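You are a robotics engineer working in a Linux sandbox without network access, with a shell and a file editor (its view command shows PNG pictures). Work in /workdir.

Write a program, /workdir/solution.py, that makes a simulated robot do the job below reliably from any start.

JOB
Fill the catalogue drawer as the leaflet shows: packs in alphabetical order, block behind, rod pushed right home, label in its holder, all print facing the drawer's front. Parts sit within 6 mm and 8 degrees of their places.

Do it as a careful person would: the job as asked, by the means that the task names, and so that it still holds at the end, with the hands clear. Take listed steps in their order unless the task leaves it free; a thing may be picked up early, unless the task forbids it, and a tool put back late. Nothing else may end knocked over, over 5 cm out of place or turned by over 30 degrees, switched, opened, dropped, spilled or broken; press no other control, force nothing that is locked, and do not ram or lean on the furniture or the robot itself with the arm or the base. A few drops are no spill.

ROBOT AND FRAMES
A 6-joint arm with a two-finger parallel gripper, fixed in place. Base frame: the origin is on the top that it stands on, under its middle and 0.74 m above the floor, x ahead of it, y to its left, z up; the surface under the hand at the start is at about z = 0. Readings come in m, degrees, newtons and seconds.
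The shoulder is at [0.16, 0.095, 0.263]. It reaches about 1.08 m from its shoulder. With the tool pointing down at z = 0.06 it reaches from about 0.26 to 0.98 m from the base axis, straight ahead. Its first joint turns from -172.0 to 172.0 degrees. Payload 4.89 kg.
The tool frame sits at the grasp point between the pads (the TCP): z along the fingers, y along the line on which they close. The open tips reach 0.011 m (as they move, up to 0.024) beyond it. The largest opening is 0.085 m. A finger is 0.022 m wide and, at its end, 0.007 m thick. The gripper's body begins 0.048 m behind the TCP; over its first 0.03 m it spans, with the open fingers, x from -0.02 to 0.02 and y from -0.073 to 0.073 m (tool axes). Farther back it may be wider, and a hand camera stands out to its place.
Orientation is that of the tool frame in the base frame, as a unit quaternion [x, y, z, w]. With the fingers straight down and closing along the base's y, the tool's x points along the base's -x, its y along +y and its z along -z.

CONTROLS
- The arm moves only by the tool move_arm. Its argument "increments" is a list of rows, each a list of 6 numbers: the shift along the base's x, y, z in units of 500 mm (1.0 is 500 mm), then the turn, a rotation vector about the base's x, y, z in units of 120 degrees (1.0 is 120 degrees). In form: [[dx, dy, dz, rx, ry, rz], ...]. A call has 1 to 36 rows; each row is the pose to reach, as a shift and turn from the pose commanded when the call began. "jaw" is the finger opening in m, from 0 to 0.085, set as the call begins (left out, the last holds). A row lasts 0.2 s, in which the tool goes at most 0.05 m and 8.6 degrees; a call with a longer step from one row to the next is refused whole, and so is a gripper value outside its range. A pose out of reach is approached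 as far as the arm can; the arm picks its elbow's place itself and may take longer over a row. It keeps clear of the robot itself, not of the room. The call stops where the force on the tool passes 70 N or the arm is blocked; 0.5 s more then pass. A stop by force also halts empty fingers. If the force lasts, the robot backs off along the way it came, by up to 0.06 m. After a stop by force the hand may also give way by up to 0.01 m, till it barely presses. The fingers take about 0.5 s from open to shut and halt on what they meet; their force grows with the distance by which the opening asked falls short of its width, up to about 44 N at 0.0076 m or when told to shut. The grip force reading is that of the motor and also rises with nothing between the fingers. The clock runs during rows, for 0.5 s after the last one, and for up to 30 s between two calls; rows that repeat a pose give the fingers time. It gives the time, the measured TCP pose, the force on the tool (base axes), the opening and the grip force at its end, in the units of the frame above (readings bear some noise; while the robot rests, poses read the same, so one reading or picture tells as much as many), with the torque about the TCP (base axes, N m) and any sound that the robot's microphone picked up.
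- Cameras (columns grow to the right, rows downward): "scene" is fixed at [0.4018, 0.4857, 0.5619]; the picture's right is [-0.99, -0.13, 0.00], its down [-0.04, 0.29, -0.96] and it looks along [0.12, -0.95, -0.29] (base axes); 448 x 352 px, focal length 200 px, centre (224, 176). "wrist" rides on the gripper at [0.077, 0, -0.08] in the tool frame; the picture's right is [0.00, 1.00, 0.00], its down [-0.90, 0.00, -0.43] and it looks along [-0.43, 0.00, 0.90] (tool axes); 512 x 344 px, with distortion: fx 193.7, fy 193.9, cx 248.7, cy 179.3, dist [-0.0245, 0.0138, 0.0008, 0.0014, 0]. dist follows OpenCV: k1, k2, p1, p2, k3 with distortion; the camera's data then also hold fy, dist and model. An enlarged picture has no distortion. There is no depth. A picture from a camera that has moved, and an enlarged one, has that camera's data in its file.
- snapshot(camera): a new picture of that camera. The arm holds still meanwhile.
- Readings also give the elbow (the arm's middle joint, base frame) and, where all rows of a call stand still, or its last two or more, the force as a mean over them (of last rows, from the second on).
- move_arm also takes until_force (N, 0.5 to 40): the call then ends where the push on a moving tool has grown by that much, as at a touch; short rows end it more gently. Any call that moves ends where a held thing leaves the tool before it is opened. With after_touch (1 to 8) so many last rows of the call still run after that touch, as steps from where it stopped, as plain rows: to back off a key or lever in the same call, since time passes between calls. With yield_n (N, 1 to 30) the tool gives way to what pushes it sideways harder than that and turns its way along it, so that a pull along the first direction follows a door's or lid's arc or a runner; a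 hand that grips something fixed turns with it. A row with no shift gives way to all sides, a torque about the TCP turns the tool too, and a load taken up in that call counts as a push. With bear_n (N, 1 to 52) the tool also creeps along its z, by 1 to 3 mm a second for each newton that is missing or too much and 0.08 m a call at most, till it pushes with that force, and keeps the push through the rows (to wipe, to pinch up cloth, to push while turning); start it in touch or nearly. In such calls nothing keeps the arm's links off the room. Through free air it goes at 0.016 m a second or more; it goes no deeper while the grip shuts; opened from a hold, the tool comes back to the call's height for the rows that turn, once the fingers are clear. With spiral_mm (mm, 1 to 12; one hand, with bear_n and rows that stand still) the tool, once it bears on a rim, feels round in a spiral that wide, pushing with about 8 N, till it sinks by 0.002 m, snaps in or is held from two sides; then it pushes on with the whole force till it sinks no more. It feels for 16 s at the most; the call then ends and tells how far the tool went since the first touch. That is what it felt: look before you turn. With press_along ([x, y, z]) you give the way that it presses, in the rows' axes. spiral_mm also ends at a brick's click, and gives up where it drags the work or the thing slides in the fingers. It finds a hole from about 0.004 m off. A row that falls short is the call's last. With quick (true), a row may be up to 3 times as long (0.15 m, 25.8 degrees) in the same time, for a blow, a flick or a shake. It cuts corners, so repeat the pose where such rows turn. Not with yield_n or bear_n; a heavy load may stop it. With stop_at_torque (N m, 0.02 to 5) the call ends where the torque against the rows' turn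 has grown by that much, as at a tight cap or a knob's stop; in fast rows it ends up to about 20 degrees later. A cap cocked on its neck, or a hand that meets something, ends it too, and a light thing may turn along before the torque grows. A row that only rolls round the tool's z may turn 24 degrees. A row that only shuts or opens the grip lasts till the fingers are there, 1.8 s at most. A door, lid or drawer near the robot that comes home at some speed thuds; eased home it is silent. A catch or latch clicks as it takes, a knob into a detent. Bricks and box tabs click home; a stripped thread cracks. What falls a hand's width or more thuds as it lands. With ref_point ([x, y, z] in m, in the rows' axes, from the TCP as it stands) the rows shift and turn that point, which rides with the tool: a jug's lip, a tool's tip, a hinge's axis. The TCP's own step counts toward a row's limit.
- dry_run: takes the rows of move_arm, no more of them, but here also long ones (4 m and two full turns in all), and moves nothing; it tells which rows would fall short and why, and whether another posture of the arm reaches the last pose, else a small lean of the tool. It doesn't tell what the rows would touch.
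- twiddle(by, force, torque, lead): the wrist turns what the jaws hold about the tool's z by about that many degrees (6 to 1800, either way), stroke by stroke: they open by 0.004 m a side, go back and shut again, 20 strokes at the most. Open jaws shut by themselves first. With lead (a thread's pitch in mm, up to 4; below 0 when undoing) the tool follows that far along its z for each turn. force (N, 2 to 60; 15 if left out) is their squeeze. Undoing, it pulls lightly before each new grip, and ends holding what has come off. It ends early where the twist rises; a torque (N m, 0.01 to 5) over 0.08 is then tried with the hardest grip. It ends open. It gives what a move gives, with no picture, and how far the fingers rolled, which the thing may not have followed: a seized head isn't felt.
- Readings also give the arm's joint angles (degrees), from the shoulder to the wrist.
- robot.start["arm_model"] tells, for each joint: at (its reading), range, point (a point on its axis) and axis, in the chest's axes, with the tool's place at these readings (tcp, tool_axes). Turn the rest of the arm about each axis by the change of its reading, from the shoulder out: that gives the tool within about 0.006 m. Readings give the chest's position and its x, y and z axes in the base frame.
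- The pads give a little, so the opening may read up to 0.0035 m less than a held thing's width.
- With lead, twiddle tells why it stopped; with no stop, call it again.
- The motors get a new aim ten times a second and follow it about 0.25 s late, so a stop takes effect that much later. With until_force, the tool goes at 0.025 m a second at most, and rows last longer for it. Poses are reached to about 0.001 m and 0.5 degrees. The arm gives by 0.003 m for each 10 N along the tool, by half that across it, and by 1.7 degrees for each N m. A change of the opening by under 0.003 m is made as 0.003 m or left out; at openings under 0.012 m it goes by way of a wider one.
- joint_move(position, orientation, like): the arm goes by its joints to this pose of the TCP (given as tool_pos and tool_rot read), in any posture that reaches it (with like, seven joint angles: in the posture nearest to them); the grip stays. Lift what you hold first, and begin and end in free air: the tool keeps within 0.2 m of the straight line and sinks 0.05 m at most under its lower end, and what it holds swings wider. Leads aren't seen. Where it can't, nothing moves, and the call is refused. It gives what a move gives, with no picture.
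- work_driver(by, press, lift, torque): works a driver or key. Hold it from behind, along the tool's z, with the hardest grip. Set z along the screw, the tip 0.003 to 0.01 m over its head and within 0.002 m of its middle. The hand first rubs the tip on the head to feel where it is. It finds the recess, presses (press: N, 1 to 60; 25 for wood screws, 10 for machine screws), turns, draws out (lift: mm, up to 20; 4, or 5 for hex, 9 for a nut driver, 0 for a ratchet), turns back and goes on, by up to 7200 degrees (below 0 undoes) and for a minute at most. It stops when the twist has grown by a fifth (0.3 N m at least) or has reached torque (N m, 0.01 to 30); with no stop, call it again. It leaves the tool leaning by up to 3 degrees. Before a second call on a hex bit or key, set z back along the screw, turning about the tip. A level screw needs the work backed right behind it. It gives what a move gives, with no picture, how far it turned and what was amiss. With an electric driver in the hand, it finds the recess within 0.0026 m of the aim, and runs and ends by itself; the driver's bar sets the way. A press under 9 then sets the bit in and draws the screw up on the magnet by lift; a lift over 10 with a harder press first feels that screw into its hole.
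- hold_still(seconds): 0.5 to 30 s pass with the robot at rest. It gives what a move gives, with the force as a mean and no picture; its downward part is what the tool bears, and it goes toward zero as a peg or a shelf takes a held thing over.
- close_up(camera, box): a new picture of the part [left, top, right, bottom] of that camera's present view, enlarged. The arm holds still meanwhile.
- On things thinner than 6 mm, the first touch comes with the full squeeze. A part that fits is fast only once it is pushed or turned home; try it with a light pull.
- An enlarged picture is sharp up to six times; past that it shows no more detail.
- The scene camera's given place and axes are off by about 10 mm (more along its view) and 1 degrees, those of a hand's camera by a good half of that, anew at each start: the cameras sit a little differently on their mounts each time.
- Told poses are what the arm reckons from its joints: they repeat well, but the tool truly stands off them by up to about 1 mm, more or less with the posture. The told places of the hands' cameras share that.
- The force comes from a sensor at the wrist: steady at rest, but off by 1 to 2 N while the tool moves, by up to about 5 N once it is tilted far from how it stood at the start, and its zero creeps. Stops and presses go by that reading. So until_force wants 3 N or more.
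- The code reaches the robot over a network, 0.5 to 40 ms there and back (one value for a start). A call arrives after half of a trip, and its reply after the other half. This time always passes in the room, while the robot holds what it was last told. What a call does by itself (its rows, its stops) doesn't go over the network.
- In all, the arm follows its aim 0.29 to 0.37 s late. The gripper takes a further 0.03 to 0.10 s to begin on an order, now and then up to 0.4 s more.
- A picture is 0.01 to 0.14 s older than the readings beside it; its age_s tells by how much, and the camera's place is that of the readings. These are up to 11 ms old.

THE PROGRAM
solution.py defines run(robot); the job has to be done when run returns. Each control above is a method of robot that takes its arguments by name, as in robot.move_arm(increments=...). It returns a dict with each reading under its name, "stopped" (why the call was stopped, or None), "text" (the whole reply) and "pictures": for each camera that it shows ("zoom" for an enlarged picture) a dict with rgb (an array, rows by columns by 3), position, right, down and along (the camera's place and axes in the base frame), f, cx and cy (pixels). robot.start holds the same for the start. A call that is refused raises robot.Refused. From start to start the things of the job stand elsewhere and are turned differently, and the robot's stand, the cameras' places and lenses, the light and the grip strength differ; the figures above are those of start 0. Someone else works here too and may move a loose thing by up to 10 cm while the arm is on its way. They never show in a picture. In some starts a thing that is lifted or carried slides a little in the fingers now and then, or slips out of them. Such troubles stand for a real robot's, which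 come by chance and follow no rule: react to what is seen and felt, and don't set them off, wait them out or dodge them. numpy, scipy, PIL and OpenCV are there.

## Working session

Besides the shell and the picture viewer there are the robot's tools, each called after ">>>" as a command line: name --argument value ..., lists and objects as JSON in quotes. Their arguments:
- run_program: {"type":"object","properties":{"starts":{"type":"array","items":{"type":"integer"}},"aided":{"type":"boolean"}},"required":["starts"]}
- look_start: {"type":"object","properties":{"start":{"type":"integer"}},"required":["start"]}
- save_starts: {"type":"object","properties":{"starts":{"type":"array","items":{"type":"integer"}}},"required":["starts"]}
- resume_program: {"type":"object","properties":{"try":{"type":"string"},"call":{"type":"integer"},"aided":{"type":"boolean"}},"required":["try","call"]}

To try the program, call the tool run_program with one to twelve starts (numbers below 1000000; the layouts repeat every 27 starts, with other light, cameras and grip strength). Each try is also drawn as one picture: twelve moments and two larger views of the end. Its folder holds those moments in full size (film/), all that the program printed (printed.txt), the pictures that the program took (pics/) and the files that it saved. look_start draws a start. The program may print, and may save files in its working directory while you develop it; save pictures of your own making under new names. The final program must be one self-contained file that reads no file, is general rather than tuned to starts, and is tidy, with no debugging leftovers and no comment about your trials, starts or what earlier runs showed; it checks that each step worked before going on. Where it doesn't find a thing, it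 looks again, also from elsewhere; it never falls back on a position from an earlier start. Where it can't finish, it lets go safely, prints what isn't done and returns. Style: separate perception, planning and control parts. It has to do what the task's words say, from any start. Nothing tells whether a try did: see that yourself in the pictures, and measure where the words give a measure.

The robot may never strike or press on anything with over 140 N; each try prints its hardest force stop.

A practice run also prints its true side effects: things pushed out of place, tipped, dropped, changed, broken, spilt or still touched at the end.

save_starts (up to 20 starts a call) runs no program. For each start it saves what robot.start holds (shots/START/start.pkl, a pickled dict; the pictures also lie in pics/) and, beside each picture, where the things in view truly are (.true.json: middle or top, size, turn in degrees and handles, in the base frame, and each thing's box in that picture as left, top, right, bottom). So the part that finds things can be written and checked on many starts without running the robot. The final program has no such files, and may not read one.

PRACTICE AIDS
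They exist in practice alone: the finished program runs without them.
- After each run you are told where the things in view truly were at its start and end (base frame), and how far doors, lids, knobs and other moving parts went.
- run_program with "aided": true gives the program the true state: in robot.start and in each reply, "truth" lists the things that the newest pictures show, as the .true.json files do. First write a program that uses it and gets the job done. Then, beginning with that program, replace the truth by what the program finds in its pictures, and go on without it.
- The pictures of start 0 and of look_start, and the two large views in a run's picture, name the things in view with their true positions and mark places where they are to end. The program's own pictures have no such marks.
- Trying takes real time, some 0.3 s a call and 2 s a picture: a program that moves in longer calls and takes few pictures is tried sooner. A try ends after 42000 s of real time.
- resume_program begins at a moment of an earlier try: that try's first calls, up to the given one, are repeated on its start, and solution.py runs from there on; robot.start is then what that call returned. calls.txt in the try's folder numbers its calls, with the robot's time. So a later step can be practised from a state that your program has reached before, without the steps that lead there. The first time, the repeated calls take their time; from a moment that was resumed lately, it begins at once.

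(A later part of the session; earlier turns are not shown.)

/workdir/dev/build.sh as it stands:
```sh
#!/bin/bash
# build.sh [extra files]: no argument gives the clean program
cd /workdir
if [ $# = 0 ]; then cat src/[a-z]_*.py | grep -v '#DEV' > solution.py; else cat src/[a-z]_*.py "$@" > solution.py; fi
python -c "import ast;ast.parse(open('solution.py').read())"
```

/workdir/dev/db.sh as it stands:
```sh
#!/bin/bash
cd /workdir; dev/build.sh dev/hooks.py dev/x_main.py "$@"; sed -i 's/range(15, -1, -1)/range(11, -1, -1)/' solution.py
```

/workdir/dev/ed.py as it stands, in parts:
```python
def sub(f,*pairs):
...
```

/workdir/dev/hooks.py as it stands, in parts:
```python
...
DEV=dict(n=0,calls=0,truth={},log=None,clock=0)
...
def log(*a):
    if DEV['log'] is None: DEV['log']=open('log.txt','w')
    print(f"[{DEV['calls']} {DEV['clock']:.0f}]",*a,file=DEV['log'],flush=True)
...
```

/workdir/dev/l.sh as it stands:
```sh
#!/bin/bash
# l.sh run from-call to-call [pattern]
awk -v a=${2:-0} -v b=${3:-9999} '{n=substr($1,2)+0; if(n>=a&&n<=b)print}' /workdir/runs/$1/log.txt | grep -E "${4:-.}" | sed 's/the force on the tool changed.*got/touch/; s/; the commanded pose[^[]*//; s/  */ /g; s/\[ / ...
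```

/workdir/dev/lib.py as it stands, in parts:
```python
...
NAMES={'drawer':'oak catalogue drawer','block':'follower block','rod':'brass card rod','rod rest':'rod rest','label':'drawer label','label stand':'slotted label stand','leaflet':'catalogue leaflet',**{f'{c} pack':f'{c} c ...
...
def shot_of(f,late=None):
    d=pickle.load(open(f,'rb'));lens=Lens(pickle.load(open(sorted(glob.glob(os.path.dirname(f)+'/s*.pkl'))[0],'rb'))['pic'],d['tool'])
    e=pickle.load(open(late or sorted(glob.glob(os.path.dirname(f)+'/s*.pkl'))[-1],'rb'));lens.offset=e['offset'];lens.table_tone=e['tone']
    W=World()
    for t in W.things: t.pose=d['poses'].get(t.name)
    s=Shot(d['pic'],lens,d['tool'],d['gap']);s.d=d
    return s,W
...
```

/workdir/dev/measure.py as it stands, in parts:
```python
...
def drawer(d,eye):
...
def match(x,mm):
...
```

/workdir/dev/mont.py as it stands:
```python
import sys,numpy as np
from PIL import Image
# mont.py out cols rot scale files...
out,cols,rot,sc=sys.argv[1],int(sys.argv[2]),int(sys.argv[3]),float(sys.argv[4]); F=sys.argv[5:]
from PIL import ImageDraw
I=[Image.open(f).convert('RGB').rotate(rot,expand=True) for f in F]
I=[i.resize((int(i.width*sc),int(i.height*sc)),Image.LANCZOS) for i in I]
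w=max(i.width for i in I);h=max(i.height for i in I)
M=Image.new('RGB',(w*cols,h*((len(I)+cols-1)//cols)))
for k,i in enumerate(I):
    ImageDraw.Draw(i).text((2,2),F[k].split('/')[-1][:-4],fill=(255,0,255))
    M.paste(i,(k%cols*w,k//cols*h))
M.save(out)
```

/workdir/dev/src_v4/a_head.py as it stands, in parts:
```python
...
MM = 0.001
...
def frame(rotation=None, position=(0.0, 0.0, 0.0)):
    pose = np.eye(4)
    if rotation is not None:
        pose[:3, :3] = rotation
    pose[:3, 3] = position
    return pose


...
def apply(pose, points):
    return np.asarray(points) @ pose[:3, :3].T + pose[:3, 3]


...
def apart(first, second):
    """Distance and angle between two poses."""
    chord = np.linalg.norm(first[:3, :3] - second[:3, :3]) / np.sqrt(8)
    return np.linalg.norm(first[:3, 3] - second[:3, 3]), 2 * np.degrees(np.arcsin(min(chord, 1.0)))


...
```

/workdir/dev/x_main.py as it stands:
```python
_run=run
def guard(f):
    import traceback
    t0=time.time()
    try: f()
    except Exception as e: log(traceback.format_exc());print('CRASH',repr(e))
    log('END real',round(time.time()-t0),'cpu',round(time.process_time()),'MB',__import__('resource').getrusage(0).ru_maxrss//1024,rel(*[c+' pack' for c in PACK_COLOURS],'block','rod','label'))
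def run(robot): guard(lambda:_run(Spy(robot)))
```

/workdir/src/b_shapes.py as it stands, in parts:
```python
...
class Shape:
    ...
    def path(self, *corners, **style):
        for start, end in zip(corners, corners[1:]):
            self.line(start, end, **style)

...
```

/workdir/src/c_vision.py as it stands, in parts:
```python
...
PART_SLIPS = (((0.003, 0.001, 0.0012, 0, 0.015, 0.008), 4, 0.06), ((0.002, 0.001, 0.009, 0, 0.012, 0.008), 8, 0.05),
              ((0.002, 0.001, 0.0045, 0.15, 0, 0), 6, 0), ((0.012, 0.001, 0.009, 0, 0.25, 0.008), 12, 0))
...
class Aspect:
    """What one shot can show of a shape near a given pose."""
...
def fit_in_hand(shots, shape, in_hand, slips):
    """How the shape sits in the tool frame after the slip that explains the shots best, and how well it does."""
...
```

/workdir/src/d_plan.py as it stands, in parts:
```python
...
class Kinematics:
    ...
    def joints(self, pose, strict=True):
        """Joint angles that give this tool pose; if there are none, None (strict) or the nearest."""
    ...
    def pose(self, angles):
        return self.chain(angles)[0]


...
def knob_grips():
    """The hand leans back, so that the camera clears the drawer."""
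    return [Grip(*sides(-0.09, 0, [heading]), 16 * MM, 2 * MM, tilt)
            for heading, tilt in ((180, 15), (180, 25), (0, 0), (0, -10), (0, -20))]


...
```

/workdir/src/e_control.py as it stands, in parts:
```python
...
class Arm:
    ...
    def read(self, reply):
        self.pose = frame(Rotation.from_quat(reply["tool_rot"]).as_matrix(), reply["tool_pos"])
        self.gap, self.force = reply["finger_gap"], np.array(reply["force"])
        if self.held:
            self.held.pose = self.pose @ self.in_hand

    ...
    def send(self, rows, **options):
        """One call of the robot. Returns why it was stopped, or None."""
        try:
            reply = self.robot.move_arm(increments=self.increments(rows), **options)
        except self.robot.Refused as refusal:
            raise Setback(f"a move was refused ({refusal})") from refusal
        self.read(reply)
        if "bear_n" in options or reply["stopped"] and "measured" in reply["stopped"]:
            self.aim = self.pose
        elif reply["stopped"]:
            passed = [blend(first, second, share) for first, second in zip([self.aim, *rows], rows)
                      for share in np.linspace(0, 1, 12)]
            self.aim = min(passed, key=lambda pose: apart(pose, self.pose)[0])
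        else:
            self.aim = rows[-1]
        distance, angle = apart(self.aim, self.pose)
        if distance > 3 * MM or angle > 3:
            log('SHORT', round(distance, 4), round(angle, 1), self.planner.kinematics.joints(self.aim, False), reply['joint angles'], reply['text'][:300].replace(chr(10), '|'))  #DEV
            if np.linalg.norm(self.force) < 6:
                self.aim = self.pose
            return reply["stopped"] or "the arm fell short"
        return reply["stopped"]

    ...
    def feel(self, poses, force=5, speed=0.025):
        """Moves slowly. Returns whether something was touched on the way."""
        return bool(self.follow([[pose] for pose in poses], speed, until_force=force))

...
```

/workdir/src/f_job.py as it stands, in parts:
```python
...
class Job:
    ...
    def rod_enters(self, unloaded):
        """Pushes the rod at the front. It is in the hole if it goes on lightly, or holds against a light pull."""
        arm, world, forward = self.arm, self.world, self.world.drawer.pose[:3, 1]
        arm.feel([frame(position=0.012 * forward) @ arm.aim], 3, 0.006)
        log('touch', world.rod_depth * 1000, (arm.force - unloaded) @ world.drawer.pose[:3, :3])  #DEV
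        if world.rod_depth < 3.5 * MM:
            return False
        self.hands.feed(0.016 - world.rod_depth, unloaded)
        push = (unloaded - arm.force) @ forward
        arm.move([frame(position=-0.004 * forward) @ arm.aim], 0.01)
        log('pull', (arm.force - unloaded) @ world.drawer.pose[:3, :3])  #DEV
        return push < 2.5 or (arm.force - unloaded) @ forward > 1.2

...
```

```bash
cd /workdir && python - <<'E'
exec(open('/workdir/dev/ed.py').read())
sub('src/f_job.py',("""        arm.feel([frame(position=0.012 * forward) @ arm.aim], 3, 0.006)
        log('touch', world.rod_depth * 1000, (arm.force - unloaded) @ world.drawer.pose[:3, :3])  #DEV
        if world.rod_depth < 3.5 * MM:
            return False
""","""        for inside in [frame(position=0.012 * forward) @ arm.aim] * 2:
            arm.feel([inside], 3, 0.006)
            log('touch', world.rod_depth * 1000, (arm.force - unloaded) @ world.drawer.pose[:3, :3])  #DEV
            if world.rod_depth > 3.5 * MM or (arm.force - unloaded) @ forward > 1:
                break
        else:
            return False
"""))
sub('src/d_plan.py',("""16 * MM, 2 * MM, tilt)
            for heading""","""16 * MM, max(5 - 0.14 * abs(tilt), 2) * MM, tilt)
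            for heading"""))
sub('src/e_control.py',("""        distance, angle = apart(self.aim, self.pose)
        if distance > 3 * MM or angle > 3:
            log('SHORT', round(distance, 4), round(angle, 1), self.planner.kinematics.joints(self.aim, False), reply['joint angles'], reply['text'][:300].replace(chr(10), '|'))  #DEV
""","""        distance, angle = apart(self.aim, self.pose)
        if "jaw" not in options and (distance > 3 * MM or angle > 3):
            log('SHORT', round(distance, 4), round(angle, 1), self.planner.kinematics.joints(self.aim, False), reply['joint angles'], reply['text'][:300].replace(chr(10), '|'))  #DEV
"""))
E
dev/l.sh 074_start199 40 150 'accept|REJ|SETB|STEP|askew' | cut -c1-140; echo;  dev/l.sh 074_start202 140 185 | cut -c1-150
```

```text
[42 71] accept red pack [0.67 0.52] [362.21 322.42 46.03] -34.2 T[363. 322. 46.] y-34.0 t0
[45 76] accept yellow pack [0.62 0.52] [55.97 862.38 45.99] -70.7 T[56. 863. 46.] y-71.0 t0
[48 79] accept green pack [0.72 0.61] [343.54 742.67 46. ] -56.7 T[343. 743. 46.] y-57.0 t0
[52 88] REJECT blue pack [0.17 0.15] [215.52 -96.73 46. ] 0.1 T[45. 695. 46.] y-82.0 t0
[55 96] REJECT blue pack [0.15 0.14 0.11] [481.68 -120.94 45.99] 179.6 T[45. 695. 46.] y-82.0 t0
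[59 110] accept purple pack [0.67 0.54] [206.44 952.24 46.03] 156.5 T[207. 952. 46.] y156.0 t0
[62 114] accept block [0.71] [149.17 781.62 47.8 ] -114.9 T[149. 782. 48.] y-115.0 t0
[65 122] accept rod rest [0.43 0.43 0.22] [135.42 220.42 11.48] -83.2 T[135. 220. 12.] y-83.0 t0
[68 127] accept rod [0.44 0.25 0.21] [135.73 220.13 20. ] 97.1 T[135. 220. 20.] y7.0 t0
[71 132] accept label stand [0.58 0.58 0.58] [393.84 226.28 6.35] 70.0 T[394. 226. 7.] y-110.0 t0
[74 139] REJECT label [0.33 0.33 0.25] [393.48 226.29 22. ] -109.9 T[394. 226. 22.] y-110.0 t0
[77 144] accept label [0.58 0.58 0.36] [393.67 226.21 22.01] -109.9 T[394. 226. 22.] y-110.0 t0
[81 154] REJECT blue pack [0.13 0.13 0.11] [280.47 129.5 46. ] -90.0 T[45. 695. 46.] y-82.0 t0
[84 156] REJECT blue pack [0.14 0.14 0.13] [246.42 -2.2 62.5 ] 50.3 [1. 0. 0.] T[45. 695. 46.] y-82.0 t0
[87 160] REJECT blue pack [0.06 0.05 0.05] [362.11 334.39 62.5 ] -167.1 [1. -0. 0.] T[45. 695. 46.] y-82.0 t0
[96 170] askew at [570. 380. 120.]
[96 170] REJECT3 blue pack [] [535.2 422.13 99.58] -179.8 [-0.15 -0.84 0.52] T[45. 695. 46.] y-82.0 t0
[105 210] askew at [440. 340. 120.]
[105 210] REJECT3 blue pack [] [361.73 321.83 46.32] 145.5 T[45. 695. 46.] y-82.0 t0
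[128 277] accept blue pack [0.69 0.66 0.57] [44.72 695.67 46.02] -81.7 T[45. 695. 46.] y-82.0 t0
[137 288] accept3 blue pack [0.76 0.56] [44.85 695.41 46.28] -81.8 T[45. 695. 46.] y-82.0 t0
[137 288] STEP (0,) cpu 239
[140 294] accept red pack [0.59 0.47] [363.09 321.52 46.05] -34.3 T[363. 322. 46.] y-34.0 t0
[148 310] accept drawer [0.55] [217.28 545.51 48.25] 54.5 T[218. 546. 48.] y54.0 t0
[150 313] SETBACK the red pack slipped out of the fingers

[141 250] gripped blue pack 0.0237 [-0.5 -1.4 2. ] [-0.12 -0.24 -0.03 0.06 0.09 -0.09]
[147 264] accept drawer [0.41] [343.96 498.63 48.31] -154.4 T[344. 498. 48.] y-155.0 t0
[148 264] hand blue pack 0.67 [9.07 -0.98 4.26 0.11 -6.47 -0.96] gap 0.0237 [367.64 438.78 172.64] nom [371.23 440.3 168.55] T[371. 440. 168.] y-155.0
[149 270] STOP row 20: touch [0.4, 1.0, -0.3] [0.3751, 0.4339, 0.1397] 0.0237
[149 270] lowered [0. 0.] True 45.9
[151 273] STOP row 7: touch [-0.9, 0.0, -1.1] [0.376, 0.4359, 0.1397] 0.0237
[151 273] lowered [-2.5 0. ] True 45.9
[153 276] STOP row 8: touch [-0.3, 0.6, -0.5] [0.3722, 0.4338, 0.1389] 0.0237
[153 276] lowered [2.5 0. ] True 45.1
[155 280] STOP row 7: touch [-0.1, 0.6, -0.8] [0.3733, 0.4365, 0.1384] 0.0237
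[155 280] lowered [0. -1.8] True 44.6
[157 283] STOP row 7: touch [0.1, 0.7, -0.4] [0.3756, 0.4377, 0.1384] 0.0237
[157 283] lowered [-2.5 -1.8] True 44.6
[159 286] STOP row 8: touch [0.0, 0.4, -0.7] [0.3715, 0.4357, 0.1373] 0.0237
[159 286] lowered [2.5 -1.8] True 43.5
[161 290] STOP row 8: touch [0.2, 0.7, -0.3] [0.3787, 0.4373, 0.1379] 0.0237
[161 290] lowered [-5. 0.] True 44.1
[163 293] STOP row 8: touch [-0.3, 0.8, -1.0] [0.3691, 0.4327, 0.1363] 0.0237
[163 293] lowered [5. 0.] True 42.5
[165 297] STOP row 9: touch [-0.7, 0.4, -0.4] [0.3778, 0.4387, 0.1381] 0.0237
[165 297] lowered [-5. -1.8] True 44.3
[167 300] STOP row 9: touch [-0.1, -0.1, -1.4] [0.3687, 0.4342, 0.136] 0.0237
[167 300] lowered [5. -1.8] True 42.2
[168 303] SETBACK the blue pack met something on its way in
[171 305] accept drawer [0.58] [343.59 498.72 48.33] -154.3 T[344. 498. 48.] y-154.0 t0
[174 307] accept drawer [0.33] [343.94 498.47 48.4 ] -154.2 T[344. 498. 48.] y-154.0 t0
[175 307] hand blue pack 0.61 [-2.46 -0.72 -0.93 -0.18 2.82 0.08] gap 0.0237 [375.46 442.68 164.63] nom [375.52 441.86 165.44] T[376. 442. 166.] y-155
[176 314] lowered [0. 0.] False 0.1
[184 327] accept drawer [0.58] [343.98 498.52 48.44] -154.3 T[344. 498. 48.] y-154.0 t0
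[185 327] measure blue pack 0.63 [-0.08 -0.87 0.01 -0. 0. 0.01] R[-0.3 104.5 52. ] y0.0 t0
[185 327] STEP (4,) cpu 52
```

```bash
cd /workdir && grep "hand blue" runs/074_start202/log.txt; python dev/mont.py /tmp/m.png 2 0 0.6 runs/074_start202/v148_hand.jpg runs/074_start202/v175_hand.jpg; grep -n "def fit_in_hand" -B12 -A32 src/c_vision.py
```

```text
[148 264] hand blue pack 0.67 [ 9.07 -0.98  4.26  0.11 -6.47 -0.96] gap 0.0237 [367.64 438.78 172.64] nom [371.23 440.3  168.55] T[371. 440. 168.] y-155.0 t12
[175 307] hand blue pack 0.61 [-2.46 -0.72 -0.93 -0.18  2.82  0.08] gap 0.0237 [375.46 442.68 164.63] nom [375.52 441.86 165.44] T[376. 442. 166.] y-155.0 t15
299-    """The pose to a fraction of a pixel; spreads bound each part of a twist about the pivot."""
300-    carry = adjoint(pivot) * np.array(spreads)
301-    total = np.zeros(6)
302-    for reach in (3.0, 2.5, 2.0, 1.5, 1.5, 1.2, 1.2):
303-        parts = [evidence(shot, shape, pose, solids, reach) for shot in shots]
304-        matrix, vector = sum(part[0] for part in parts), sum(part[1] for part in parts)
305-        step = np.linalg.solve(carry.T @ matrix @ carry + np.eye(6), carry.T @ vector - total)
306-        total += step
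307-        pose = pose @ pivot @ from_twist(step * spreads) @ inverse(pivot)
308-    return pose
309-
310-
311:def fit_in_hand(shots, shape, in_hand, slips):
312-    """How the shape sits in the tool frame after the slip that explains the shots best, and how well it does."""
313-    tool, fits = shots[0].tool, []
314-    pivot = inverse(in_hand) @ shift(z=0.018) @ turn("y", bearing(-tool[2, [2, 0]]))
315-    for spans, steps, favour in slips:
316-        pose = search(shots, shape, [(tool @ in_hand, pivot)], spans, steps=steps)[0][1]
317-        pose = refine(shots, shape, pose, pivot, [0.002, 0.0005, 0.001, 0.005, 0.01, 0.005])
318-        fits.append((inverse(tool) @ pose, likeness(shots, shape, pose), favour))
319-    return max(fits, key=lambda fit: fit[1] + fit[2])[:2]
320-
321-
322-def on_table(way, angle):
323-    return np.array([way, way, 0, 0, 0, np.radians(angle)])
324-
325-
326-def calibrate_on_fingers(shot):
327-    """Shifts the camera on its mount till the pads are seen where they are."""
328-    lens = shot.lens
329-    seen = search([shot], shot.hand, [(shot.tool, np.eye(4))], [0.022, 0.016, 0.026, 0, 0, 0])[0][1]
330-    seen = refine([shot], shot.hand, seen, np.eye(4), [0.01] * 3 + [0.005] * 3)
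331-    lens.offset = inverse(shot.told) @ shot.tool @ inverse(seen) @ shot.eye
332-
333-
334-def calibrate_on_thing(fingers, shots, shape, pose, solids):
335-    """Sets the camera's offset so that a thing is seen at one place on the table from all sides.
336-
337-    Returns that pose, or None if the shots do not agree on one.
338-    """
339-    lens, links, pivot = fingers.lens, [], frame(position=shape.middle)
340-
341-    def link(shot, figure, seen, screens, play):
342-        middle = frame(position=figure.middle)
343-        seen = refine([shot], figure, seen, middle, [0.004] * 3 + [0.015] * 3, screens)
```

View /tmp/m.png

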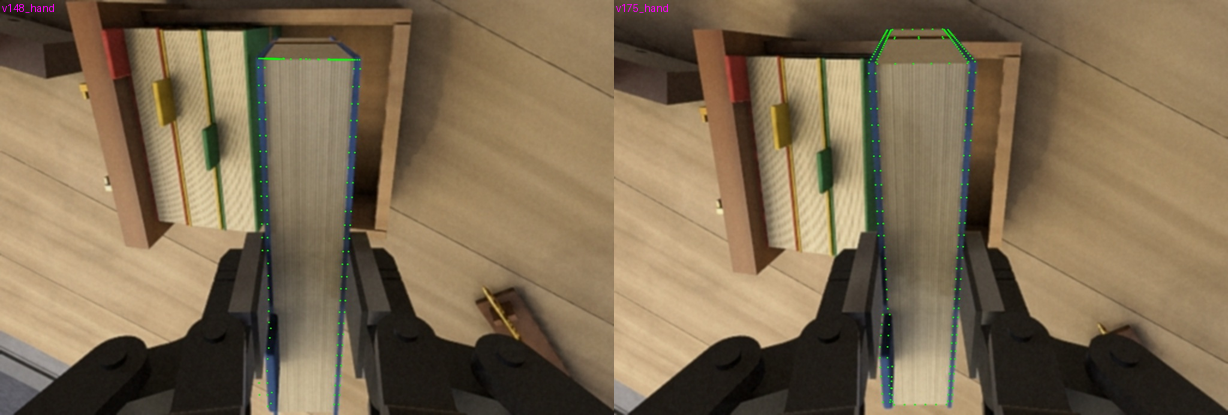

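```bash
cd /workdir && grep -n "SLIPS" -B3 -A4 src/c_vision.py | head -40; cat dev/lib.py; ls dev; sed -n 150,298p src/c_vision.py
```

```text
25-DIRECTIONS = 12
26-
27-# Ways to slip between the pads: the spans of a twist with z downward, search steps, and a bonus for the likely ones.
28:PART_SLIPS = (((0.003, 0.001, 0.0012, 0, 0.015, 0.008), 4, 0.06), ((0.002, 0.001, 0.009, 0, 0.012, 0.008), 8, 0.05),
29-              ((0.002, 0.001, 0.0045, 0.15, 0, 0), 6, 0), ((0.012, 0.001, 0.009, 0, 0.25, 0.008), 12, 0))
30:ROD_SLIPS = (((0.0015, 0.001, 0.0012, 0, 0.015, 0.008), 4, 0.14), ((0.0015, 0.001, 0.003, 0, 0.15, 0.008), 12, 0.07),
31-             ((0.012, 0.001, 0.001, 0, 0.15, 0.008), 12, 0))
32-
33-
34-def hidden(points, eye, solids):
import pickle,glob,re,time,os,json
def source(parts):
    return ''.join(open(f).read() for f in sorted(glob.glob('/workdir/src/[%s]_*.py'%parts)))
src=source(os.environ.get('PARTS','abcd'))
if '#MAT#' in src: src=src.replace('#MAT#','\n'.join(f'"{m}":((0,0,0),(1,1,1)),' for m in 'table red yellow green blue purple cards paper walnut brass front oak brown kraft'.split()))
exec(src)
np.set_printoptions(precision=2,suppress=True,linewidth=200)
NAMES={'drawer':'oak catalogue drawer','block':'follower block','rod':'brass card rod','rod rest':'rod rest','label':'drawer label','label stand':'slotted label stand','leaflet':'catalogue leaflet',**{f'{c} pack':f'{c} card pack' for c in PACK_COLOURS}}
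def true_pose(th,TR):
    t=TR.get(NAMES.get(th.name))
    if t is None: return None
    P=shift(*t['centre'][:2])@turn('z',t['yaw'])
    if th.name=='drawer': return P@shift(y=-.0777)
    if th.name=='leaflet': P=P@shift(y=-.096)
    if th.name=='rod': return P@turn('z',90)@th.stances[t['centre'][2]<.01]
    return P@th.stances[0]
def load(run):
    d=pickle.load(open(run+'/data.pkl','rb'));TR={}
    for x in d:
        for t in x['truth']: TR[t['name']]=t
    lens=Lens(d[1]['pic'],d[1]['tool']);S=[]
    for x in d[1:]:
        s=Shot(x['pic'],lens,x['tool'],x['gap']);s.tag=x['tag'];S.append(s);lens.mounts.append(inverse(s.tool)@s.told)
    lens.learn_table([s for s in S if s.tag=='sweep'])
    return lens,S,TR
def tw(P): x=to_twist(P);return np.r_[x[:3]*1000,np.degrees(x[3:])]
def draw(shot,items,solids=(),k=1):
    im=cv2.resize(np.clip(shot.rgb,0,255).astype('u1'),None,fx=k,fy=k,interpolation=cv2.INTER_CUBIC)
    for shape,pose in items:
        if pose is None: continue
        a=Aspect(shot,shape,pose,solids)
        for u in (shot.project(apply(pose,a.points))+.5)*k-.5: cv2.circle(im,tuple(np.round(u*16).astype(int)),8,(0,255,0),-1,cv2.LINE_AA,4)
    return im
def save(T,cols,name='/workdir/pics/m.png'):
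    h=max(t.shape[0] for t in T);w=max(t.shape[1] for t in T)
    T=[np.pad(t,((0,h-t.shape[0]),(0,w-t.shape[1]),(0,0))) for t in T];T+=[T[0]*0]*(-len(T)%cols)
    cv2.imwrite(name,np.vstack([np.hstack(T[i:i+cols]) for i in range(0,len(T),cols)])[...,::-1])
RUNS=['/workdir/runs/007_start0']+[os.path.dirname(f) for f in sorted(glob.glob('/workdir/runs/009*/data.pkl'))]
def layout(k):
    TR={}
    for f in glob.glob(f'/workdir/shots/{k}/pics/*.true.json'):
        j=json.load(open(f))
        for t in (j if isinstance(j,list) else j['things']): TR[t['name']]=t
    return TR
def shot_of(f,late=None):
    d=pickle.load(open(f,'rb'));lens=Lens(pickle.load(open(sorted(glob.glob(os.path.dirname(f)+'/s*.pkl'))[0],'rb'))['pic'],d['tool'])
    e=pickle.load(open(late or sorted(glob.glob(os.path.dirname(f)+'/s*.pkl'))[-1],'rb'));lens.offset=e['offset'];lens.table_tone=e['tone']
    W=World()
    for t in W.things: t.pose=d['poses'].get(t.name)
    s=Shot(d['pic'],lens,d['tool'],d['gap']);s.d=d
    return s,W
def state(run,n,filed=0):
    s,W=shot_of(f'/workdir/runs/{run}/s{n:03d}.pkl');k=int(run.split('start')[1])%27
    W.filed=[*W.packs,W.block,W.rod,W.label][:filed];W.table=ConvexHull([np.array(t['centre'][:2]) for t in layout(k).values()]+[np.zeros(2)]).equations
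    return s,W,Planner(W,Kinematics(pickle.load(open(f'/workdir/shots/{k}/start.pkl','rb'))))
base0.py
build.sh
collect.py
db.sh
ed.py
ends.py
fing.py
from.sh
fuzz.py
fz_draw.py
hist.py
hooks.py
l.sh
lab.sh
layouts.pkl
layouts.py
lib.py
measure.py
mklayouts.py
mont.py
moved.py
o.sh
off.pkl
ortho0.py
rb.sh
showdata.py
slips.py
src_v2
src_v3
src_v4
stat3.py
t_askew.py
t_cal.py
t_col.py
t_find.py
t_fing.py
t_hand.py
t_hand2.py
t_lab.py
t_lab2.py
t_plan.py
t_rod.py
t_route.py
t_survey.py
t_v.py
tri.py
x_chaos.py
x_drawer.py
x_main.py
x_resume.py
                cv2.distanceTransform(np.uint8(~(edges & (np.abs(np.sin(angle - a)) < 0.3))), cv2.DIST_L2, 3).clip(0, 1000)
                for a in turns], np.float16)
        return self._distances

    @property
    def beliefs(self):
        """For each material, how well each pixel's colour agrees with it, from 0 to 1."""
        if self._beliefs is None:
            tone = self.tone - self.lens.table_tone.astype(np.float32)
            odds = np.array([(1 + (((tone - np.float32(mean)) / np.float32(spread)) ** 2).sum(2) / 6) ** -4.5
                             / np.float32(np.prod(spread)) for mean, spread in MATERIALS.values()])
            beliefs = np.sqrt(odds / odds.max(0))
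            brass, cards, paper = (beliefs[MATERIAL_INDEX[name]] for name in ("brass", "cards", "paper"))
            self._beliefs = np.array([*beliefs, 1 - brass, np.maximum(cards, paper)], np.float16)
        return self._beliefs


class Aspect:
    """What one shot can show of a shape near a given pose."""

    def __init__(self, shot, shape, pose, solids, most=None):
        self.shot = shot
        eye = apply(inverse(pose), shot.eye[:3, 3])
        outward = unit(np.cross(shape.tangents, shape.points - eye))
        points = shape.points + outward * shape.radii[:, None]
        solids = [*solids, (pose, shape.solids)]
        chosen = np.arange(len(points))[::1 + len(points) // (3 * most) if most else 1]
        self.least = 0.12 * len(chosen)  # a shape that is all but hidden must not score on a few points
        chosen = chosen[shot.shows(apply(pose, points[chosen]), solids)]
        self.points, self.tangents, self.glossy = points[chosen], shape.tangents[chosen], shape.glossy[chosen]
        self.weights = np.linalg.norm(np.cross(self.tangents, unit(self.points - eye)), axis=1)
        seen = shot.shows(apply(pose, shape.spots), solids)
        if shape.is_sheet and abs(unit(eye - shape.middle)[1]) < 0.15:
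            seen &= shape.spots[:, 1] == 0
        self.spots = shape.spots[seen]
        self.materials = np.array([MATERIAL_INDEX[name] for name in shape.materials], int)[seen]
        self.scale = shot.f / np.linalg.norm(eye - shape.middle)

    def _pixels(self, views, points):
        local = views[:, :3, :3] @ points.T + views[:, :3, 3:]
        return local[:, :2] / np.maximum(local[:, 2:], 1e-3) * self.shot.f + self.shot.centre[:, None]

    def _cells(self, pixels):
        cells = np.clip(pixels + 0.5, 0, self.shot.size[:, None] - 1).astype(int)
        return cells[:, 1], cells[:, 0]

    def tally(self, poses, tolerance):
        """For each pose: the sums of agreement with the picture's edges and with its colours."""
        views = inverse(self.shot.eye) @ poses
        pixels = self._pixels(views, self.points)
        run = self._pixels(views, self.points + MM * self.tangents) - pixels
        direction = np.rint(np.arctan2(run[:, 0], -run[:, 1]) / np.pi * DIRECTIONS).astype(int) % DIRECTIONS
        distance = self.shot.distances[(direction, *self._cells(pixels))].astype(float)
        edges = np.maximum(0, 1 - distance / (2 + tolerance * self.scale)) @ self.weights
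        colours = self.shot.beliefs[(self.materials, *self._cells(self._pixels(views, self.spots)))].sum(1, float)
        return np.array([edges, colours])

    def measure(self, pose, reach):
        """For each outline point: the way in pixels to the nearest edge, its weight, its rate per twist."""
        view = inverse(self.shot.eye) @ pose
        local = apply(view, self.points)
        pixels = self._pixels(view[None], self.points)[0].T
        along = unit(self._pixels(view[None], self.points + 0.1 * MM * self.tangents)[0].T - pixels)
        normal = along[:, ::-1] * (1, -1)
        steps = np.arange(-np.ceil(reach) - 1.5, np.ceil(reach) + 1.6, 0.5)
        grid = (pixels[:, None, None] + normal[:, None, None] * steps[:, None, None]
                + along[:, None, None] * np.linspace(-2.4, 2.4, 5)[:, None]).reshape(len(pixels), -1, 2)
        strip = cv2.remap(self.shot.rgb, grid.astype(np.float32), None, cv2.INTER_CUBIC, borderMode=cv2.BORDER_REPLICATE)
        strip = strip.reshape(len(pixels), len(steps), -1, 3).mean(2).clip(0)
        plain = np.linalg.norm(strip[:, 2:] - strip[:, :-2], axis=2) / (strip.mean((1, 2))[:, None] + 40)
        tone = Shot.tone_of(strip)
        tinted = np.linalg.norm((tone[:, 2:] - tone[:, :-2])[..., 1:], axis=2)
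        slope = np.where(self.glossy[:, None], tinted, plain)
        before, here, after = slope[:, :-2], slope[:, 1:-1], slope[:, 2:]
        offsets = steps[2:-2] + np.clip(0.25 * (after - before) / (2 * here - before - after + 1e-9), -0.25, 0.25)
        firmness = here ** 2 / (here ** 2 + 0.04 ** 2 + (0.25 * slope.max(1, keepdims=True)) ** 2)
        merit = ((here >= before) & (here > after)) * firmness * np.exp(-1.5 * (offsets / reach) ** 2)
        rows, best = np.arange(len(pixels)), merit.argmax(1)
        pull = np.c_[normal, -(normal * local[:, :2]).sum(1) / local[:, 2]] * (self.shot.f / local[:, 2:])
        pull = pull @ view[:3, :3]
        return offsets[rows, best], merit[rows, best] * self.weights, np.c_[pull, np.cross(self.points, pull)]


def agreement(aspects, poses, tolerance):
    """From 0 to 1, how well the shape at each pose explains the shots."""
    edges, colours = sum(aspect.tally(poses, tolerance) for aspect in aspects)
    edges = edges / (np.sum([(aspect.weights.sum(), aspect.least) for aspect in aspects], axis=0).max() + 4)
    spots = sum(len(aspect.spots) for aspect in aspects)
    return edges * (0.25 + 0.75 * (colours + 0.5) / (spots + 1))


def likeness(shots, shape, pose, solids=(), tolerance=0):
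    return agreement([Aspect(shot, shape, pose, solids) for shot in shots], pose[None], tolerance)[0]


def is_mistaken(shots, thing, pose, solids):
    """Whether one of the thing's rivals explains the shots better at this pose."""
    scores = [max(likeness(shots, other.shape, pose @ half, solids, MM) for half in (np.eye(4), *other.lookalikes))
              for other in (thing, *thing.rivals)]
    return np.argmax(scores) > 0


def search(shots, shape, seeds, spans, solids=(), keep=3, steps=5, finest=0):
    """Coarse-to-fine search near each (pose, pivot) seed.

    spans tell how far the pose may be off, as a twist about the pivot, a frame on the shape.
    Returns the best (agreement, pose, pivot) of the most promising seeds, best first.
    """
    spans = np.array(spans, float)
    lever = np.r_[1, 1, 1, [shape.radius] * 3]
    first = max((spans * lever).max() / steps, 0.4 * MM)
    counts = np.ceil(spans * lever / first - 1e-9).astype(int)
    grid = np.array(list(itertools.product(*[range(-n, n + 1) for n in counts]))) * spans / np.maximum(counts, 1)
    around = np.array(list(itertools.product(*[(-1, 0, 1) if n else (0,) for n in counts]))) / lever

    def rank(aspects, pose, pivot, twists, tolerance):
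        moves = np.tile(np.eye(4), (len(twists), 1, 1))
        moves[:, :3, :3], moves[:, :3, 3] = Rotation.from_rotvec(twists[:, 3:]).as_matrix(), twists[:, :3]
        poses = pose @ pivot @ moves @ inverse(pivot)
        scores = np.concatenate([agreement(aspects, poses[at:at + 400], tolerance) for at in range(0, len(poses), 400)])
        order = np.argsort(-scores)[:3 * steps]
        return scores[order[0]], poses[order[0]], twists[order]

    def aspects_at(pose, most):
        return [Aspect(shot, shape, pose, solids, most) for shot in shots]

    rough = [(*rank(aspects_at(pose, 70), pose, pivot, grid, first), pose, pivot) for pose, pivot in seeds]
    found = []
    for _, best, twists, pose, pivot in sorted(rough, key=lambda entry: -entry[0])[:keep]:
        aspects, step = aspects_at(best, 200), first
        while step > max(finest, 0.8 / max(aspect.scale for aspect in aspects)):
            step /= 2
            twists = np.unique((twists[:, None] + around * step).reshape(-1, 6).round(7), axis=0)
            _, best, twists = rank(aspects, pose, pivot, twists, step)
        found.append((likeness(shots, shape, best, solids), best, pivot))
    return sorted(found, key=lambda entry: -entry[0])


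def evidence(shot, shape, pose, solids, reach):
    """Normal equations for a twist of the pose that lays the outline on the shot's edges."""
    aspect = Aspect(shot, shape, pose, solids)
    if not len(aspect.points):
        return np.zeros((6, 6)), np.zeros(6)
    offsets, weights, rates = aspect.measure(pose, reach)
    weighted = rates.T * weights / 0.6 ** 2
    return weighted @ rates, weighted @ offsets


def refine(shots, shape, pose, pivot, spreads, solids=()):
```

```bash
cd /workdir && cat dev/t_hand2.py; cat > dev/t_hand3.py <<'E'
exec(open('/workdir/dev/lib.py').read())
import sys
out=[]
for run in sorted(glob.glob('/workdir/runs/06[4569]_*')+glob.glob('/workdir/runs/07[4-9]_*')):
    for l in open(run+'/log.txt'):
        m=re.match(r'\[(\d+) \d+\] hand (\w+ pack|block) ',l)
        if not m: continue
        f=f'{run}/s{int(m[1]):03d}.pkl'
        if not os.path.exists(f): continue
        s,W=shot_of(f);th=[t for t in W.things if t.name==m[2]][0];H=s.d['in_hand']
        T=[t for t in s.d['truth'] or [] if t['name']==NAMES[th.name]]
        if not T: continue
        r=[]
        for sl in PART_SLIPS:
            h,sc=fit_in_hand([s],th.shape,H,[sl])
            a=Aspect(s,th.shape,s.tool@h,())
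            r.append((sc,np.linalg.norm(apply(s.tool@h,th.shape.middle)-T[0]['centre'])*1000,a.weights.sum()))
        out.append((os.path.basename(run),int(m[1]),th.name,np.array(r)))
pickle.dump(out,open('/tmp/hand3.pkl','wb'))
fav=np.array([s[2] for s in PART_SLIPS])
print(len(out))
for run,n,name,r in out:
    k=np.argmax(r[:,0]+fav)
    if r[k,1]>2.6 or k>1: print(run,n,name,k,r[:,0],r[:,1].round(1),r[:,2].round())
E
time python dev/t_hand3.py
```

```text
exec(open('/workdir/dev/lib.py').read())
import sys
np.set_printoptions(precision=1)
def records(pat='0[234]*'):
    for f in sorted(glob.glob(f'/workdir/runs/{pat}/log.txt')):
        for m in re.finditer(r'\[(\d+) \d+\] hand (.*?) (\S+) \[(.*?)\] gap \S+ \[(.*?)\] nom \[(.*?)\] T\[(.*?)\] y(\S+) t(\d+)',open(f).read()):
            n=int(m[1]);d=os.path.dirname(f);fs=[f'{d}/s{k:03d}.pkl' for k in ((n-1,n) if m[2]=='rod' else (n,))]
            if m[2]=='label' or not all(map(os.path.exists,fs)): continue
            yield d.split('/')[-1],n,m[2],fs,np.array(m[7].split(),float),int(m[9])
def get(fs,name):
    S=[shot_of(f) for f in fs];W=S[0][1];S=[s[0] for s in S]
    return S,[t for t in W.things if t.name==name][0]
if __name__=='__main__':
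  out=[]
  for run,n,name,fs,T,tilt in records():
    if name=='rod' or tilt>30: continue
    S,th=get(fs,name);H=S[0].d['in_hand'];tool=S[0].tool;pivot=inverse(H)@shift(z=.018);shape=th.shape
    own=frame(position=pivot[:3,3]);res=[]
    for pv,spans,steps in ((pivot,[0.003, 0.001, 0.0012, 0, 0.015, 0.008],4),(own,[0.002,0.001,0.009,0,0.012,0.008],8),(pivot,[0.002,0.001,0.0045,0.15,0,0],6),(pivot,[.012,.001,.009,0,.25,.008],12)):
        pose=search(S,shape,[(tool@H,pv)],spans,steps=steps)[0][1]
        pose=refine(S,shape,pose,pv,[0.002,0.0005,0.001,0.005,0.01,0.005])
        res.append((likeness(S,shape,pose),(apply(pose,shape.middle)*1000-T)@pose[:3,:3],tw(inverse(tool@H)@pose)))
    out.append((run,n,name,res))
  pickle.dump(out,open('/tmp/hand.pkl','wb'))
252
065_start182 169 purple pack 1 [0.43 0.53 0.55 0.52] [12.6  6.1  6.8  3.9] [101. 110. 111. 110.]
065_start185 164 red pack 0 [0.56 0.55 0.38 0.56] [2.8 2.6 1.9 3.4] [103. 103. 115. 104.]
066_start186 185 green pack 3 [0.26 0.24 0.27 0.59] [ 7.8 13.9  7.9  0.6] [117. 118. 117. 120.]
066_start193 195 block 2 [0.48 0.48 0.59 0.48] [1.1 0.9 1.  1. ] [ 92.  92. 118.  91.]
069_start199 171 green pack 3 [0.38 0.35 0.33 0.46] [1.2 1.8 1.8 2.2] [95. 95. 95. 93.]
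069_start199 225 blue pack 0 [0.6 0.6 0.6 0.6] [204.8 204.8 204.8 204.8] [125. 125. 125. 125.]
074_start202 148 blue pack 3 [0.56 0.6  0.58 0.67] [1.7 1.2 1.1 5.9] [127. 124. 124. 109.]
074_start202 175 blue pack 0 [0.53 0.53 0.51 0.52] [6.6 6.6 6.9 6.7] [107. 107. 107. 107.]
074_start206 120 red pack 1 [0.64 0.66 0.59 0.66] [2.8 3.  3.9 3. ] [104. 104. 102. 104.]
074_start206 243 yellow pack 0 [0.66 0.66 0.67 0.62] [3.3 3.3 3.5 3. ] [151. 151. 151. 152.]
074_start206 293 yellow pack 0 [0.61 0.61 0.56 0.56] [3.6 0.7 0.8 6.1] [85. 90. 91. 86.]
074_start206 400 block 0 [0.58 0.57 0.58 0.6 ] [2.7 2.7 2.7 2.7] [84. 84. 83. 83.]
real	3m22.179s
user	3m20.084s
sys	0m1.270s
```

```bash
cd /workdir && dev/db.sh; dev/l.sh 074_start206 138 440 'SETB|SETD|STEP|gripped|SLIDE' | cut -c1-100; df -h /workdir | tail -1
```

```text
[138 233] SETBACK the yellow pack slipped out of the fingers
[163 282] gripped yellow pack 0.0748 [-2.9 2.1 7. ] [-0.22 0.15 -0.66 -0.04 -0.12 0.18]
[164 284] SETDOWN yellow pack [0.84 -0.13 0.01] [0. -1. 0.]
[186 325] gripped yellow pack 0.0752 [-1.4 -2.8 3.5] [0.14 -0.02 -0.72 -0.17 -0.04 -0.18]
[187 326] SETDOWN yellow pack [0.89 -0.17 0.06] [1. 0. 0.]
[190 333] SETBACK the yellow pack slipped out of the fingers
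[215 380] gripped yellow pack 0.0752 [0. 1.7 2.8] [-0.32 0.03 -0.53 -0.04 0.11 -0.13]
[216 381] SETDOWN yellow pack [0.84 -0.13 0.01] [0. -1. 0.]
[238 425] gripped yellow pack 0.0748 [0.3 -2.4 -0.2] [-0.13 -0.06 -0.34 0.17 0.17 -0.21]
[239 426] SETDOWN yellow pack [0.89 -0.18 0.06] [1. 0. 0.]
[287 517] gripped yellow pack 0.0236 [0.6 1.4 0.4] [-0.05 0.22 -0.23 -0.16 -0.1 -0.16]
[321 575] STEP (2,) cpu 106
[327 586] gripped green pack 0.0236 [-1. 0.1 0.4] [0.06 0.2 -0.68 -0.1 0.13 0.15]
[343 616] STEP (3,) cpu 108
[349 628] gripped blue pack 0.0236 [-1.2 0.1 1.1] [-0.31 0.28 -0.42 -0.01 -0.21 -0.03]
[365 654] STEP (4,) cpu 110
[371 665] gripped purple pack 0.0236 [-0.5 0.2 1.3] [-0.37 0.05 -0.47 -0.14 -0.07 -0.06]
[387 692] STEP (5,) cpu 112
[393 703] gripped block 0.018 [-0.2 -0.2 0.2] [0. -0.6 -0.36 -0.02 0. 0.36]
[409 732] STEP start_rod cpu 113
[415 747] gripped rod 0.0048 [-0.8 0. 1.5] [0.23 0.09 0.24 0.1 -0.15 -0.23]
[416 748] SETDOWN rod [0.24 -0.31 0.01] [-0.03 0. 1. ]
/dev/vda        252G   11G   71G  14% /
```

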